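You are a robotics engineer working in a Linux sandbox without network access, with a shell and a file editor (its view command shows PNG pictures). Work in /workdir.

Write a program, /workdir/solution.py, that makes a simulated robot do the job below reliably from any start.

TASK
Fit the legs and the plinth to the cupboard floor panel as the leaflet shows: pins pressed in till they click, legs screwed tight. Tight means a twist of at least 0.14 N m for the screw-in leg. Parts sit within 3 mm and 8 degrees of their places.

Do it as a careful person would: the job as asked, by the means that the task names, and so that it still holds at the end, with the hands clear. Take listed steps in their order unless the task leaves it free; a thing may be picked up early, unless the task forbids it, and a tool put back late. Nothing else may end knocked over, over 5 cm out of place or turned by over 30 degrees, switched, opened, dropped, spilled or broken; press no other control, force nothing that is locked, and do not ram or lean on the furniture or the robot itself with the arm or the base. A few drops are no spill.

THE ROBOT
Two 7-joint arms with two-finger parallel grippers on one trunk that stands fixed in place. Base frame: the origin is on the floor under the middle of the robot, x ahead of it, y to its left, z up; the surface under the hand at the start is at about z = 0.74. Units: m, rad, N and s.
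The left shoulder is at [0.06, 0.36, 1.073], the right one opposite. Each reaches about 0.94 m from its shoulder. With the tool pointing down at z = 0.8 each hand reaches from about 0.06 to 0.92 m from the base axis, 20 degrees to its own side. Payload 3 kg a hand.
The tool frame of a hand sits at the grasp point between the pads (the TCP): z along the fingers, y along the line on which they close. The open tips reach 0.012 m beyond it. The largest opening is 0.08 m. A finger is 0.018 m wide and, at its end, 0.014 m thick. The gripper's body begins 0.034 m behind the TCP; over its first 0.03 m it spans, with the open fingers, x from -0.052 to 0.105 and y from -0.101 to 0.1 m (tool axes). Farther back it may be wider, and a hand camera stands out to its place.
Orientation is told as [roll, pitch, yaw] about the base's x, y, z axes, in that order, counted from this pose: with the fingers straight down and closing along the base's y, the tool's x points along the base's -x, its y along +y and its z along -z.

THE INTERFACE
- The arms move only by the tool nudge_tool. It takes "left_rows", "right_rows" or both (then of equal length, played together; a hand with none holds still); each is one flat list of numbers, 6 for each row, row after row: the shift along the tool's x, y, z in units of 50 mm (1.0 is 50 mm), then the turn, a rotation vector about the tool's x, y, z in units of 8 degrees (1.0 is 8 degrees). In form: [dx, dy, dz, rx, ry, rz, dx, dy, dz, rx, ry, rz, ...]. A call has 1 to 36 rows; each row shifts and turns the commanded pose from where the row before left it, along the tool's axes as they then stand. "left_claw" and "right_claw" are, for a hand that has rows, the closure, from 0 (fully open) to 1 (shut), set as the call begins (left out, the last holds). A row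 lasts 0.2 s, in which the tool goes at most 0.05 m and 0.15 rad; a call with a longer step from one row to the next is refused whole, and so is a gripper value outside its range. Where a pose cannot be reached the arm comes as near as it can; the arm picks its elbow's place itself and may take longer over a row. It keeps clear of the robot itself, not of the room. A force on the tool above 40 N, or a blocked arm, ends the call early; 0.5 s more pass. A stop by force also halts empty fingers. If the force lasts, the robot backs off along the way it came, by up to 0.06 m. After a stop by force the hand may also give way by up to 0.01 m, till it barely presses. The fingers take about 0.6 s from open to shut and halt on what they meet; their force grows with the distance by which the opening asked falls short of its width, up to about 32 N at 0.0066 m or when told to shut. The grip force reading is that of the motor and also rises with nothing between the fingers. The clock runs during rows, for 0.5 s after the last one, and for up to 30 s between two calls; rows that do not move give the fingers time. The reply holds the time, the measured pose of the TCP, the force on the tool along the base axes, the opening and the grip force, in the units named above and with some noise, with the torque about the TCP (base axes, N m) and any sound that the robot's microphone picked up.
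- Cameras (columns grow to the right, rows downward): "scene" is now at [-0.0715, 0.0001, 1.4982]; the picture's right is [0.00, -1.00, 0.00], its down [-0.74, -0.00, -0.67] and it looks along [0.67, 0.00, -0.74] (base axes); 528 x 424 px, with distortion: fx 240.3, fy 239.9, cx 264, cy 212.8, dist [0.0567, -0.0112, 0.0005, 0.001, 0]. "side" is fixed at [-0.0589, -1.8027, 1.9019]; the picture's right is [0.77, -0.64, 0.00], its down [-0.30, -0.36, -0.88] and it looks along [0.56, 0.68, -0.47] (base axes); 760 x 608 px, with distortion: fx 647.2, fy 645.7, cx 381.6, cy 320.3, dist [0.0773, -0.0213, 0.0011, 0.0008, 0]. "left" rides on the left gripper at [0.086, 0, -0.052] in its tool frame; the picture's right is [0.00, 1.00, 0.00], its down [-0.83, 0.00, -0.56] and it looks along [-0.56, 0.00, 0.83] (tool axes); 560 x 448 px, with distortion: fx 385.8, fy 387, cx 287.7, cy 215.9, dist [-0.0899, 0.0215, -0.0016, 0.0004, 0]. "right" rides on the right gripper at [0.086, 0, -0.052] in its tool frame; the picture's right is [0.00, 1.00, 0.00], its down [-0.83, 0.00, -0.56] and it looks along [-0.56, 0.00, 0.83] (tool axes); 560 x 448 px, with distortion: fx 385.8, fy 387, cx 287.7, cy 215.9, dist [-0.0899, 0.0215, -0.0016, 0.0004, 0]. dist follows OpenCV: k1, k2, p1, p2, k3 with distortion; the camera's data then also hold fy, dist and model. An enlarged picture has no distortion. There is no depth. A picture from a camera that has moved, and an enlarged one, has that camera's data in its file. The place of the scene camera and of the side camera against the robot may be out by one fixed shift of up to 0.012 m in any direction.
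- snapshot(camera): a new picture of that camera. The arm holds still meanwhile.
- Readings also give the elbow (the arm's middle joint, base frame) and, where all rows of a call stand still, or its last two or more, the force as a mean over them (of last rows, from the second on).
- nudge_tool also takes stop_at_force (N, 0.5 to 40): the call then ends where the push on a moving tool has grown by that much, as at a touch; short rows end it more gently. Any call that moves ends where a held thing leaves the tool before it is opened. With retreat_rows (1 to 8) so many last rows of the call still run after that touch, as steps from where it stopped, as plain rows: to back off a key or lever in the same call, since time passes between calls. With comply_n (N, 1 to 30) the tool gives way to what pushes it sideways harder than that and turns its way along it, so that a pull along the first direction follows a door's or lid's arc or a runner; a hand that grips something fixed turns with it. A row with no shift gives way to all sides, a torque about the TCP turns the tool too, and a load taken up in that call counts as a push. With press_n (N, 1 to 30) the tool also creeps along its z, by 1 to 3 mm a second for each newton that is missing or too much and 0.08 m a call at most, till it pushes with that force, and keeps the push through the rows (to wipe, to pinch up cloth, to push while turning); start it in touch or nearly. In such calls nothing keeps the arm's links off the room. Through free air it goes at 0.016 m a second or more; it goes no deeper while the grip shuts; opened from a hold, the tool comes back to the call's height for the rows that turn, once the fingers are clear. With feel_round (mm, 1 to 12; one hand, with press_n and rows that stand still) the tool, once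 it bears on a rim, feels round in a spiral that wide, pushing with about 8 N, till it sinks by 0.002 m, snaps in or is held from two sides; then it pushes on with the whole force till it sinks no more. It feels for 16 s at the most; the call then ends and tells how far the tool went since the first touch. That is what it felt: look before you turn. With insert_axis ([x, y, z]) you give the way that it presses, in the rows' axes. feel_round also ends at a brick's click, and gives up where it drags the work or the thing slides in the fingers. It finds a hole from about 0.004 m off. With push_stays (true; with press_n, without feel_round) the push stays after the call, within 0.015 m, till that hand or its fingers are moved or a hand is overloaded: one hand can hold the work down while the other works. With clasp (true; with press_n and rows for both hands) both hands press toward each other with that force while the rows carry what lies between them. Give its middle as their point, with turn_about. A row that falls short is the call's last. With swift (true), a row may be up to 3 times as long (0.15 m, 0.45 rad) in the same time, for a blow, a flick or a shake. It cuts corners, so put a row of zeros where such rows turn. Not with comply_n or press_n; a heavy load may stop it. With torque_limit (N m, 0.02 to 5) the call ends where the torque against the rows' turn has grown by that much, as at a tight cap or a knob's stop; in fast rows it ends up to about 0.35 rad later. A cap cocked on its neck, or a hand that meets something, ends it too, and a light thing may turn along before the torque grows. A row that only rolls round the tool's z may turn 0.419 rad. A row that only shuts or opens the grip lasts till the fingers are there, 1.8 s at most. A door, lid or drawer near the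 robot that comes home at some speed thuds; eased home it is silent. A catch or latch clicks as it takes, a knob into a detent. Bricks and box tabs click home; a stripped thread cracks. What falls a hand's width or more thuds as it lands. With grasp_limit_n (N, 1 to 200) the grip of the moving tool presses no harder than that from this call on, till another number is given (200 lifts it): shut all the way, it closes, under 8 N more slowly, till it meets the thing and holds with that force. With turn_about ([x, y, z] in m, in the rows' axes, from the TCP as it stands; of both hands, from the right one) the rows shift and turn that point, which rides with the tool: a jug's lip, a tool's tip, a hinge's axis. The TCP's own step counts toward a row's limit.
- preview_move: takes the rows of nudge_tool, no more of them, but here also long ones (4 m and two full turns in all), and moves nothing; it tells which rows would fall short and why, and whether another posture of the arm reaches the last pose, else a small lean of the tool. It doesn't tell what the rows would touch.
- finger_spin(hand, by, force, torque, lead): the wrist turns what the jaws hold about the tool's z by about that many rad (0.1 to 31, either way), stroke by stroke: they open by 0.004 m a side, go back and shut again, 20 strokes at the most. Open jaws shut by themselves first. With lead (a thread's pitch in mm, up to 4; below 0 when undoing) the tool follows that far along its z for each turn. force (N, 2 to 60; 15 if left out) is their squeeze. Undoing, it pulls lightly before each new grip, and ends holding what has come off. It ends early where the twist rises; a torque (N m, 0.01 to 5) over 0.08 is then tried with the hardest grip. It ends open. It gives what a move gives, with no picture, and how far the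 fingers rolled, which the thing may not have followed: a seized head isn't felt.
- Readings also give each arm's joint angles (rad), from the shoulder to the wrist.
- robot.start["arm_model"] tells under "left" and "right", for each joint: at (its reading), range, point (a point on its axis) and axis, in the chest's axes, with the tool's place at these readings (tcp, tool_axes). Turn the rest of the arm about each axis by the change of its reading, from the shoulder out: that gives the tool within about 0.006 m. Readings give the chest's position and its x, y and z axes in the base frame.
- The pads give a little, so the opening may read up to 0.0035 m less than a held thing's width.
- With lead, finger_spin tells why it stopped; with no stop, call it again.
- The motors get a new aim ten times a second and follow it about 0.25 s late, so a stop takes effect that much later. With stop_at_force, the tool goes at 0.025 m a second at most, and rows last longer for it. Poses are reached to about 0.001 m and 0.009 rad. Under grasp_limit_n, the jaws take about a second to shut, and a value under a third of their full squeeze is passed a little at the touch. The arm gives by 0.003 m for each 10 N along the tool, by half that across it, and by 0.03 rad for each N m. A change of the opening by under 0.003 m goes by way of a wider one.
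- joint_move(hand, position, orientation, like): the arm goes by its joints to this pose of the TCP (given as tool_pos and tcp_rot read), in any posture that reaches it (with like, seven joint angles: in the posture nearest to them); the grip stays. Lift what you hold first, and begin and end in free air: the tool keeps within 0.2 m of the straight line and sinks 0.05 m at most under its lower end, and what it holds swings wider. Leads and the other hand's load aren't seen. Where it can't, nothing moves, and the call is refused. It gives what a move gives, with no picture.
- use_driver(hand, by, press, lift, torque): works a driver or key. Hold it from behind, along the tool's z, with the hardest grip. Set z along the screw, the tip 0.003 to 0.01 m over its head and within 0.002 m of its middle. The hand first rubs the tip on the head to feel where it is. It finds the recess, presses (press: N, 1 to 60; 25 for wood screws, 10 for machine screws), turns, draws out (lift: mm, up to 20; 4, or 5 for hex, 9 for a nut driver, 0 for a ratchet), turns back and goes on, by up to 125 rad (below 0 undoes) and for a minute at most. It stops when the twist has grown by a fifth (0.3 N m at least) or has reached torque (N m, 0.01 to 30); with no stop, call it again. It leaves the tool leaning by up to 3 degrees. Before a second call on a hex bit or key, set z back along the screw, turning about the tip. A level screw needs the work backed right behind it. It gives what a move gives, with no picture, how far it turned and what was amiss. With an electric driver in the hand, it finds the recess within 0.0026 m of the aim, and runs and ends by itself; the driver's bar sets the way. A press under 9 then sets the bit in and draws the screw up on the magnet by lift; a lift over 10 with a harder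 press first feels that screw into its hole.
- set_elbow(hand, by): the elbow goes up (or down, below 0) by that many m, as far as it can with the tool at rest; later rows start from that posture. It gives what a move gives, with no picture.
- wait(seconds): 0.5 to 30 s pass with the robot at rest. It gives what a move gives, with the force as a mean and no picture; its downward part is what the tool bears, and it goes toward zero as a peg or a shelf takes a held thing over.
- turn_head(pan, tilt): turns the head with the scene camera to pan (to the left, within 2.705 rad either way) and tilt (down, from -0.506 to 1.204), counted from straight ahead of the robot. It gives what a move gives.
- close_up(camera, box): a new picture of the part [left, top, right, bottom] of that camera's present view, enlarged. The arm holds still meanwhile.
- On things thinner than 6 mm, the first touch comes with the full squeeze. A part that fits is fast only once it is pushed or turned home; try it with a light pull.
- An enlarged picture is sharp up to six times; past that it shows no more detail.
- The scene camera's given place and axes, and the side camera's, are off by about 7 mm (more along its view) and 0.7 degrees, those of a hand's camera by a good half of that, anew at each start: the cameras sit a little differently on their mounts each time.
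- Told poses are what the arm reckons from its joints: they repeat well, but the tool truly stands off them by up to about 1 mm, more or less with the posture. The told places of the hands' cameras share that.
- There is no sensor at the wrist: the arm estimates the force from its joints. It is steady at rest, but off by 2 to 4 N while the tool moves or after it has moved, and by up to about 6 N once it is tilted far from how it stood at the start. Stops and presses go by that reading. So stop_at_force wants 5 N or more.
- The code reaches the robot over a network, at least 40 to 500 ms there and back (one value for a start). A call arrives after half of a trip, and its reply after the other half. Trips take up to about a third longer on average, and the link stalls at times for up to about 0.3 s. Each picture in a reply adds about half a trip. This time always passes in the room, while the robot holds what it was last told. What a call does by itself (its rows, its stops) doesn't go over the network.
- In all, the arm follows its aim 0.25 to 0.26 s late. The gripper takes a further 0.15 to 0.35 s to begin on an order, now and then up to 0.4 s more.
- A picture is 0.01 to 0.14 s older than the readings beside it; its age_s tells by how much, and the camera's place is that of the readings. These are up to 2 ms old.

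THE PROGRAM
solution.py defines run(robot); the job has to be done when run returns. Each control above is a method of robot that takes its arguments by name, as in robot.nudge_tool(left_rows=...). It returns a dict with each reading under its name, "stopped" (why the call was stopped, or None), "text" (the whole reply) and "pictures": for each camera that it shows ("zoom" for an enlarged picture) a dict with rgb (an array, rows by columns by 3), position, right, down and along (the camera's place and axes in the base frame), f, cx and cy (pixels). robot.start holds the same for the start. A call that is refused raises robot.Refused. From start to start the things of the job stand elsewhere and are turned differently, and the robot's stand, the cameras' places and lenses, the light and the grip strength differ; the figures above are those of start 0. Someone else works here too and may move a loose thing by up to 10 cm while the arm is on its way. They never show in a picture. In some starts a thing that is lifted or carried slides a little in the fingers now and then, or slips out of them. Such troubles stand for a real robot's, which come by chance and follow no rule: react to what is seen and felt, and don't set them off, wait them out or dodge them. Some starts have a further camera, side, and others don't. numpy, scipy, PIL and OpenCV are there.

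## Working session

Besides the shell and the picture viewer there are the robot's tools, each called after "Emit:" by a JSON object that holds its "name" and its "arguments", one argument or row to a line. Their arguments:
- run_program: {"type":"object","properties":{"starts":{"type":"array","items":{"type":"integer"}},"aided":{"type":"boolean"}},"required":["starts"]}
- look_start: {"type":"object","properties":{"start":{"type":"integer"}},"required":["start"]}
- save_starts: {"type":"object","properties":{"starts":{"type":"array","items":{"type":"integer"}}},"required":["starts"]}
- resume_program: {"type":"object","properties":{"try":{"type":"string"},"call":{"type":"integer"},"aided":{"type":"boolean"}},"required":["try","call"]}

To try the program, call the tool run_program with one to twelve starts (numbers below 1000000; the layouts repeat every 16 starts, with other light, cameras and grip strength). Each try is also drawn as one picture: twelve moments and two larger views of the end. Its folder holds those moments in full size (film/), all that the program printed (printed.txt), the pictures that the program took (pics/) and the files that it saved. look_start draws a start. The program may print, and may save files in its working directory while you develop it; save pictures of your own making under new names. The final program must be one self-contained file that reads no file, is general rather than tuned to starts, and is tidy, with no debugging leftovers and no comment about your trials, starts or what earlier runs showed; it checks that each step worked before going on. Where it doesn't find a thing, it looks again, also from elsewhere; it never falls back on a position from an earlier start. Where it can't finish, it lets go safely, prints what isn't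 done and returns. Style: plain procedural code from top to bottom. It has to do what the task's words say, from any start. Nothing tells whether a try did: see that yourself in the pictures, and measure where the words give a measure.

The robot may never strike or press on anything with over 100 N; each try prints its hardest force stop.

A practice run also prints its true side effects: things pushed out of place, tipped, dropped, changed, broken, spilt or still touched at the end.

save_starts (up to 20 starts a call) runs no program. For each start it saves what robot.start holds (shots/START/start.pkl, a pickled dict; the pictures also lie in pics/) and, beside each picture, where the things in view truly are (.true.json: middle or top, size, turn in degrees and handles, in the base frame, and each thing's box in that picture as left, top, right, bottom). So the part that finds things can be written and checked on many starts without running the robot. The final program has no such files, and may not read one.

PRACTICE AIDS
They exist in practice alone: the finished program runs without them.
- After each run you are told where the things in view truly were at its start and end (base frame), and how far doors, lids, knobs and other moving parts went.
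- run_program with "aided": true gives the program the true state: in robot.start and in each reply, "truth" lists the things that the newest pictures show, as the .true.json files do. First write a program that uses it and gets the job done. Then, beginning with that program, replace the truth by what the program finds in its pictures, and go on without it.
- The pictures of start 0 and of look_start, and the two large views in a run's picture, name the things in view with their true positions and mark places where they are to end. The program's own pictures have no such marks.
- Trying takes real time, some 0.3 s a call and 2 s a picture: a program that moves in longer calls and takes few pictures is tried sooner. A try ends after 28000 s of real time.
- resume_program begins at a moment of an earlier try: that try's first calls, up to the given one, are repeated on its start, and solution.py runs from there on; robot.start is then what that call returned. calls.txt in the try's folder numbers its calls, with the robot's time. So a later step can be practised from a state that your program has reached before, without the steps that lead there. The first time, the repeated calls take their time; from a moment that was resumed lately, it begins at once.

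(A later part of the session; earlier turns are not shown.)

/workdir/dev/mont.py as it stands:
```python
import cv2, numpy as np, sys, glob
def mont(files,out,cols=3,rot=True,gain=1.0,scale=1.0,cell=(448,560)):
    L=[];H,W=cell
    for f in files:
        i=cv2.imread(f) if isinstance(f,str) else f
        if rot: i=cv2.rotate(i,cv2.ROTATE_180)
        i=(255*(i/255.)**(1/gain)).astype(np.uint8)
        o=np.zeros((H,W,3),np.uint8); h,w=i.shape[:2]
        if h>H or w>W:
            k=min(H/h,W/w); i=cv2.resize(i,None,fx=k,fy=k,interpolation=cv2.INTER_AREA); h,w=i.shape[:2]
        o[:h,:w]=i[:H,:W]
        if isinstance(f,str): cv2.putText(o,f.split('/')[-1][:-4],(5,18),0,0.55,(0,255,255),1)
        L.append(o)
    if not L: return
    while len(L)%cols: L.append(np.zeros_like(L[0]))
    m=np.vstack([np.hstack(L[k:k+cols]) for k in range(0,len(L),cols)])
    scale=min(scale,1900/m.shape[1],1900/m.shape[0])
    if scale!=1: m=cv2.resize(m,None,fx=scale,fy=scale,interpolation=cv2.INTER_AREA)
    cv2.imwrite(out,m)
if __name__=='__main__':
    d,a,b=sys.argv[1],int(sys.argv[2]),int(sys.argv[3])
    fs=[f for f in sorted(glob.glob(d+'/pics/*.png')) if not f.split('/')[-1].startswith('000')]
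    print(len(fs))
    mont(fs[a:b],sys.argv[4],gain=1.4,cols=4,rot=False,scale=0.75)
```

```bash
cd /workdir/runs/014_start18; grep -n 'ROUTE pin' log.txt | head; awk '/ROUTE pin/{n++} n>=2' log.txt | grep -A14 'stop_at_force=7' | grep -v 'refit\|STATE\|  grip' | cut -c1-330 | head -50
```

```text
132:ROUTE pin (178.2,-306.0,-1.7 t1.3 y-8.8) right c1.6 tool (178.2,-306.0,14.3 t0.0 y160.0) mis0 w13   -> (24.5,-105.0,4.3 t0.0 y20.0) real 204 cpu 23
170:ROUTE pin (139.8,-301.1,-1.8 t0.2 y90.0) right c1.6 tool (139.8,-301.1,14.2 t0.0 y160.0) mis0 w13   -> (24.5,-105.0,4.3 t0.0 y20.0) real 238 cpu 28
205:ROUTE pin (140.9,-298.8,-1.8 t0.1 y-180.0) right c1.6 tool (140.9,-298.8,14.2 t0.0 y160.0) mis0 w13   -> (24.5,-105.0,4.3 t0.0 y20.0) real 266 cpu 32
245:ROUTE pin (-195.3,-407.1,-1.5 t1.4 y-0.8) right c2.4 tool (-195.3,-407.1,14.5 t0.0 y-170.0) mis0 w13   -> (-24.5,-105.0,4.3 t0.0 y10.0) real 310 cpu 35
324:ROUTE pin (-62.9,-260.5,24.4 t0.3 y180.0) right c1.6 tool (-62.9,-260.5,40.4 t0.0 y-0.0) mis0 w13   -> (-24.5,-105.0,4.3 t0.0 y-160.0) real 496 cpu 39
359:ROUTE pin (-178.9,-153.9,-1.5 t1.8 y-23.7) right c7.3 tool (-183.6,-153.9,9.2 t60.0 y0.0) mis59 w13  PARK -> (-20.0,-240.0,24.0 t0.0 y-120.0) real 545 cpu 42
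384:ROUTE pin (-21.1,-239.7,23.8 t0.2 y-119.0) right c2.2 tool (-21.1,-239.7,39.8 t0.0 y-30.0) mis0 w13   -> (24.5,105.0,4.3 t0.0 y-150.0) real 571 cpu 44
    #208 374s r nudge_ rows=6 stop_at_force=7 (23.2,-106.1,37.1 t1.5 y179.4) F [-0.2 -1.2 -0.4] o12.5 stopped in row 3 (right hand): the force on the tool changed by as much as was asked; the commanded pose now lies on the row's line, as far along as the tool got
    #209 378s r nudge_ rows=3 press_n=14 feel_round=4 (24.6,-105.5,25.2 t1.3 y179.5) F [ 0.3 -0.2 -0.7] o12.5 the right tool went since the first touch: [0.0001, 0.0002, -0.0066] | stopped in row 3 (right hand): it sank and bears again, or is held from two sides; the commanded pose is now the measured one
  held at (25.4,-104.6,8.4 t0.3 y19.8)
    #210 391s r nudge_ rows=3 press_n=14 feel_round=4 (23.8,-105.9,21.1 t1.7 y179.5) F [ 1.7  0.7 -1.4] o12.9 the right tool went since the first touch: [-0.0006, -0.0001, -0.0043] | heard: snap | stopped in row 3 (right hand): it sank and bears again, or is held from two sides; the commanded pose is now the measured one
  held at (24.3,-104.9,4.3 t0.4 y19.8)
    #211 392s r nudge_ rows=3 press_n=28 (25.1,-105.4,17.3 t1.1 y179.3) F [-4.1 -5.6 21.8] o12.9 
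  held at (25.8,-104.4,0.5 t0.5 y19.6)
    #212 393s r nudge_ rows=1 (25.2,-105.5,17.3 t1.3 y179.3) F [ 4.6  0.3 -0.4] o12.9 
INSERT True
    #213 395s r nudge_ rows=1 claw=0.74 (23.9,-105.5,17.7 t1.3 y179.2) F [ 0.2 -0.5 -0.2] o21.1 
    #214 396s r nudge_ rows=4 (25.2,-106.0,62.1 t1.3 y179.2) F [ 0.4 -1.  -2. ] o21.1 
    #216 397s r nudge_ rows=2 (25.4,-105.9,121.9 t1.4 y179.3) F [ 0.3 -0.1 -2. ] o21.1 
SEATED True pin [ 0.2  0.3  0.8  0.   0.  20.1]
--
    #233 421s r nudge_ rows=6 stop_at_force=7 (-25.9,-106.5,37.0 t1.1 y-160.7) F [ 1.6 -2.  -0.7] o12.5 stopped in row 3 (right hand): the force on the tool changed by as much as was asked; the commanded pose now lies on the row's line, as far along as the tool got
    #234 438s r nudge_ rows=3 press_n=14 feel_round=4 (-30.5,-104.5,35.0 t0.9 y-160.8) F [-0.1 -3.7  6.9] o12.9 the right tool went since the first touch: [-0.0048, 0.0019, -0.0018]
  held at (-29.3,-103.2,18.3 t0.1 y9.5)
    #235 449s r nudge_ rows=3 press_n=14 feel_round=4 (-23.8,-100.8,29.1 t1.1 y-160.3) F [ 0.4 -0.2  0.8] o12.9 the right tool went since the first touch: [0.0066, 0.0036, -0.006] | stopped in row 3 (right hand): it sank and bears again, or is held from two sides; the commanded pose is now the measured one
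  held at (-22.7,-99.3,12.4 t0.5 y10.0)
    #236 457s r nudge_ rows=3 press_n=14 feel_round=4 (-24.3,-105.7,24.5 t1.4 y-160.8) F [ 0.5 -0.9  0. ] o12.9 the right tool went since the first touch: [-0.0007, -0.0048, -0.0043] | stopped in row 3 (right hand): it sank and bears again, or is held from two sides; the commanded pose is now the measured one
  held at (-23.2,-104.2,7.8 t0.7 y9.5)
    #237 459s r nudge_ rows=3 stop_at_force=20 (-24.2,-105.8,47.5 t1.4 y-160.7) F [ 1.6 -0.8 -1.6] o12.9 
INSERT False
    #238 460s r nudge_ rows=3 (-25.7,-107.1,50.2 t0.9 y-160.3) F [-0.5 -1.5  0.3] o12.9 
    #240 461s r nudge_ rows=1 (-27.1,-106.0,40.2 t1.8 y-160.3) F [ 0.1 -1.   0.8] o12.9 
    #241 462s r nudge_ rows=1 (-27.6,-107.5,39.9 t1.8 y-160.3) F [ 0.8 -0.1  0.4] o12.9 
    #242 464s r nudge_ rows=6 stop_at_force=7 (-27.4,-107.0,34.2 t1.9 y-160.2) F [ 0.4 -0.9  0.2] o12.9 stopped in row 4 (right hand): the force on the tool changed by as much as was asked; the commanded pose now lies on the row's line, as far along as the tool got
    #243 481s r nudge_ rows=3 press_n=14 feel_round=4 (-25.9,-105.5,32.6 t1.7 y-160.3) F [ 0.7 -2.2  6.7] o12.9 the right tool went since the first touch: [0.0012, 0.0015, -0.0015]
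  held at (-23.2,-103.6,17.6 t0.3 y10.0)
    #244 498s r nudge_ rows=3 press_n=14 feel_round=4 (-23.6,-102.2,30.3 t1.7 y-160.3) F [0.1 0.2 7.7] o13.3 the right tool went since the first touch: [0.0024, 0.0032, -0.0022]
  held at (-20.9,-100.3,15.3 t0.2 y10.0)
    #245 506s r nudge_ rows=3 press_n=14 feel_round=4 (-20.2,-105.4,23.3 t1.9 y-160.2) F [0.7 0.2 3.4] o13.3 the right tool went since the first touch: [0.0035, -0.003, -0.007] | stopped in row 3 (right hand): it sank and bears again, or is held from two sides; the commanded pose is now the measured one
  held at (-17.5,-103.5,8.3 t0.3 y10.1)
    #246 508s r nudge_ rows=3 stop_at_force=20 (-20.1,-104.8,44.6 t2.0 y-160.2) F [ 0.4 -1.2 -1.5] o13.3 
INSERT False
    #247 509s r nudge_ rows=3 (-26.7,-107.1,48.6 t1.6 y-160.3) F [-0.7 -1.6 -0.6] o13.3 
--
    #250 512s r nudge_ rows=6 stop_at_force=7 (-25.1,-106.4,29.8 t17.1 y-161.1) F [-0.2 -0.8 -0.9] o13.3 stopped in row 3 (right hand): the force on the tool changed by as much as was asked; the commanded pose now lies on the row's line, as far along as the tool got
    #251 524s r nudge_ rows=3 press_n=14 feel_round=4 (-16.8,-108.3,24.7 t17.6 y-162.1) F [-0.3 -1.9  0.9] o13.3 the right tool went since the first touch: [0.0088, -0.0018, -0.0052] | stopped in row 3 (right hand): it sank and bears again, or is held from two sides; the commanded pose is now the measured one
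  held at (-15.5,-106.7,15.6 t0.6 y8.9)
    #252 541s r nudge_ rows=3 press_n=14 feel_round=4 (-17.8,-108.3,24.2 t17.9 y-163.0) F [2. 0. 5.] o13.3 the right tool went since the first touch: [-0.0011, -0.0004, 0.0001]
  held at (-16.4,-106.7,15.2 t0.8 y8.0)
    #253 558s r nudge_ rows=3 press_n=14 feel_round=4 (-18.6,-109.6,24.3 t17.8 y-162.4) F [ 0.4 -2.2  7.9] o13.3 the right tool went since the first touch: [-0.0005, -0.0011, 0.0]
  held at (-17.2,-108.1,15.3 t0.8 y8.5)
    #254 559s r nudge_ rows=1 (-20.1,-108.6,24.7 t17.6 y-161.9) F [ 0.6 -0.9 -0.2] o13.3 
    #255 560s r nudge_ rows=2 stop_at_force=20 (-19.6,-108.8,38.7 t17.6 y-161.9) F [ 0.8 -1.8 -2.6] o13.3 
INSERT False
SETBACK a pin doesn't go into its place
    #256 561s r wait seconds=0.5 (-19.6,-108.8,38.7 t17.6 y-161.9) F [ 0.6 -1.6 -2.4] o13.3 
    #257 563s r wait seconds=0.5 (-19.6,-108.8,38.7 t17.6 y-161.9) F [ 1.3 -1.3 -2.3] o13.3 
```

```bash
cd /workdir/runs/014_start18; grep -n -A40 'ROUTE plinth' log.txt | head -60 | cut -c1-250; ls dbg | grep plinth | head -20; cat /workdir/dev/sh.py
```

```text
423:ROUTE plinth (154.8,0.2,-18.1 t0.2 y0.0) left c3.9 tool (146.8,0.2,70.9 t0.0 y90.0) mis0 w16  PARK -> (-80.4,280.6,-2.0 t0.0 y-60.0) real 615 cpu 46
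424-    #336 723s r nudge_ rows=17 (-242.8,-448.6,294.1 t0.2 y-180.0) F [ 1.  -0.6 -2.3] o20.7 
425-    #337 727s l nudge_ rows=16 claw=0.71 (145.0,-1.2,184.5 t0.2 y90.0) F [-0.7  1.2  0.2] o23.0 
426-  refit plinth grade 0.80 (154.4,0.1,-18.0 t0.0 y-0.0) moved [-0.4 -0.1  0.1  0.   0.  -0. ]
427-    #339 729s l nudge_ rows=4 (146.6,-0.1,116.8 t0.2 y90.0) F [1.  0.4 1. ] o23.0 
428-  refit plinth grade 0.81 (154.8,0.2,-17.8 t0.2 y-0.2) moved [ 0.3  0.2  0.2 -0.2 -0.2 -0.1]
429-    #341 730s l nudge_ rows=1 (146.6,0.9,115.8 t0.5 y89.5) F [ 1.4 -0.1  1. ] o23.0 
430-    #342 732s l nudge_ rows=4 stop_at_force=9 (146.5,0.3,78.7 t0.4 y90.0) F [0.7 0.8 1.1] o23.0 
431-    #343 733s l nudge_ rows=2 stop_at_force=9 (146.5,0.5,70.9 t0.3 y90.0) F [0.8 0.8 1.7] o23.0 
432-    #344 734s l nudge_ rows=1 claw=1.0 (146.6,0.5,71.0 t0.3 y90.0) F [0.9 1.  1.6] o16.0 
433-    #345 736s l nudge_ rows=4 stop_at_force=16 (146.8,0.2,103.1 t0.3 y90.0) F [ 0.  -0.4 -2.6] o16.0 
434-    #346 738s l nudge_ rows=2 (146.5,0.5,132.8 t0.4 y90.0) F [ 0.8 -0.7 -3.8] o16.0 
435-  refit plinth grade 0.87 (154.1,-0.4,43.6 t0.6 y-0.2) moved [-0.   0.1  0.3  0.  -0.4 -0. ]
436-  refit plinth grade 0.80 (154.1,-6.9,48.1 t4.6 y-0.2) moved [-0.2 -0.1 -3.9 -0.  -4.5  0. ]
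437-  grip [-0.5  8.  89.2] axis [   0.5    0.  -100. ]
438-    #348 741s l nudge_ rows=13 (-84.1,288.4,104.0 t0.3 y30.1) F [ 0.2  0.4 -2.7] o16.0 
439-    #349 746s r nudge_ rows=19 claw=0.0 (-195.6,55.0,215.8 t10.7 y161.3) F [-0.4 -3.3 -1.1] o79.6 right hand out of reach, approached as far as the arm can: row 14 (row 14: the arm would meet the other arm; short by 0.043 m and 0.035 rad)
440-    #350 746s r nudge_ rows=7 claw=0.0 (-195.4,55.0,216.0 t10.6 y161.3) F [-1.  -2.3 -2. ] o79.6 right hand out of reach, approached as far as the arm can: row 2 (row 2: the arm would meet the other arm; short by 0.044 m and 0.035 rad)
441-    #351 748s r nudge_ rows=7 claw=0.0 (-195.4,55.0,216.0 t10.6 y161.3) F [-0.8 -2.2 -2.1] o79.6 right hand out of reach, approached as far as the arm can: row 2 (row 2: the arm would meet the other arm; short by 0.044 m and 0.035 rad)
442-SETBACK the right hand doesn't reach its aim
443-    #352 749s r wait seconds=0.5 (-195.4,55.0,216.0 t10.6 y161.3) F [-0.3 -2.2 -1.6] o79.6 
444-    #353 750s r nudge_ rows=3 (-203.0,59.0,259.6 t10.6 y161.3) F [ 0.6 -1.7 -2. ] o79.6 
445-    #354 751s r wait seconds=0.5 (-203.0,59.1,259.6 t10.6 y161.3) F [ 0.7 -2.  -1.9] o79.6 
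446-    #355 755s r nudge_ rows=13 (-241.4,-449.4,291.7 t0.2 y-179.8) F [ 0.2  0.3 -0.7] o79.6 
447-    #356 756s l nudge_ rows=3 (-84.3,287.2,102.8 t0.3 y30.1) F [-1.7 -0.6 -3.5] o16.0 
448-    #357 759s r nudge_ rows=19 claw=0.0 (-196.3,55.6,216.3 t10.5 y161.6) F [ 0.5 -2.6 -1.6] o79.6 right hand out of reach, approached as far as the arm can: row 14 (row 14: the arm would meet the other arm; short by 0.043 m and 0.035 rad)
449-    #358 760s r nudge_ rows=7 claw=0.0 (-196.0,55.6,216.5 t10.4 y161.6) F [ 0.6 -2.5 -2. ] o79.6 right hand out of reach, approached as far as the arm can: row 2 (row 2: the arm would meet the other arm; short by 0.043 m and 0.035 rad)
450-    #359 762s r nudge_ rows=7 claw=0.0 (-196.0,55.6,216.5 t10.5 y161.6) F [ 0.4 -2.3 -1.8] o79.6 right hand out of reach, approached as far as the arm can: row 2 (row 2: the arm would meet the other arm; short by 0.043 m and 0.035 rad)
451-SETBACK the right hand doesn't reach its aim
452-    #360 763s r wait seconds=0.5 (-195.9,55.6,216.5 t10.5 y161.6) F [ 0.5 -2.5 -1.7] o79.6 
453-    #361 765s r nudge_ rows=3 (-202.9,59.3,261.0 t10.4 y161.6) F [ 1.4 -1.8 -3.6] o79.6 
454-    #362 766s r wait seconds=0.5 (-202.9,59.4,260.9 t10.5 y161.6) F [ 1.  -2.  -3.3] o79.6 
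455-    #363 770s r nudge_ rows=13 (-243.8,-449.8,290.4 t0.4 y179.8) F [ 1.2  0.6 -1.3] o79.6 
456-    #364 771s l nudge_ rows=3 (-84.5,287.5,102.5 t0.3 y30.1) F [ 0.4 -0.7 -2.2] o16.0 
457-    #365 775s r nudge_ rows=19 claw=0.0 (-196.3,56.6,216.2 t10.5 y161.3) F [-0.2 -2.9  0. ] o79.6 right hand out of reach, approached as far as the arm can: row 14 (row 14: the arm would meet the other arm; short by 0.043 m and 0.035 rad)
458-    #366 776s r nudge_ rows=7 claw=0.0 (-196.1,56.4,216.2 t10.5 y161.3) F [ 0.  -2.2  0.2] o79.6 right hand out of reach, approached as far as the arm can: row 2 (row 2: the arm would meet the other arm; short by 0.043 m and 0.035 rad)
459-    #367 777s r nudge_ rows=7 claw=0.0 (-196.1,56.4,216.2 t10.6 y161.3) F [-0.1 -2.   0. ] o79.6 right hand out of reach, approached as far as the arm can: row 2 (row 2: the arm would meet the other arm; short by 0.043 m and 0.035 rad)
460-SETBACK the right hand doesn't reach its aim
461-    #368 778s r wait seconds=0.5 (-196.1,56.4,216.2 t10.6 y161.3) F [-0.2 -1.6 -0.2] o79.6 
462-    #369 779s r nudge_ rows=3 (-203.3,59.4,260.5 t10.5 y161.3) F [ 0.8 -1.3 -1. ] o79.6 
463-    #370 780s r wait seconds=0.5 (-203.3,59.5,260.4 t10.6 y161.3) F [ 0.3 -1.4 -1.2] o79.6 
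338_plinth0.jpg
340_plinth1.jpg
347_plinth0.jpg
import sys,glob
from mont import mont
run=sys.argv[1];fs=[]
for a in sys.argv[2:]:
    if '-' in a:
        lo,hi=map(int,a.split('-'));fs+=[f for f in sorted(glob.glob(f'/workdir/runs/{run}/dbg/*.jpg')) if lo<=int(f.split('/')[-1].split('_')[0])<=hi]
    else: fs+=sorted(glob.glob(f'/workdir/runs/{run}/dbg/{int(a):03d}_*.jpg'))
mont(fs,'/workdir/v/o.png',cols=min(4,len(fs)),rot=False,scale=0.7 if len(fs)>3 else 1)
```

```bash
cd /workdir/dev; python sh.py 014_start18 338 340 347
```

```text
(no output)
```

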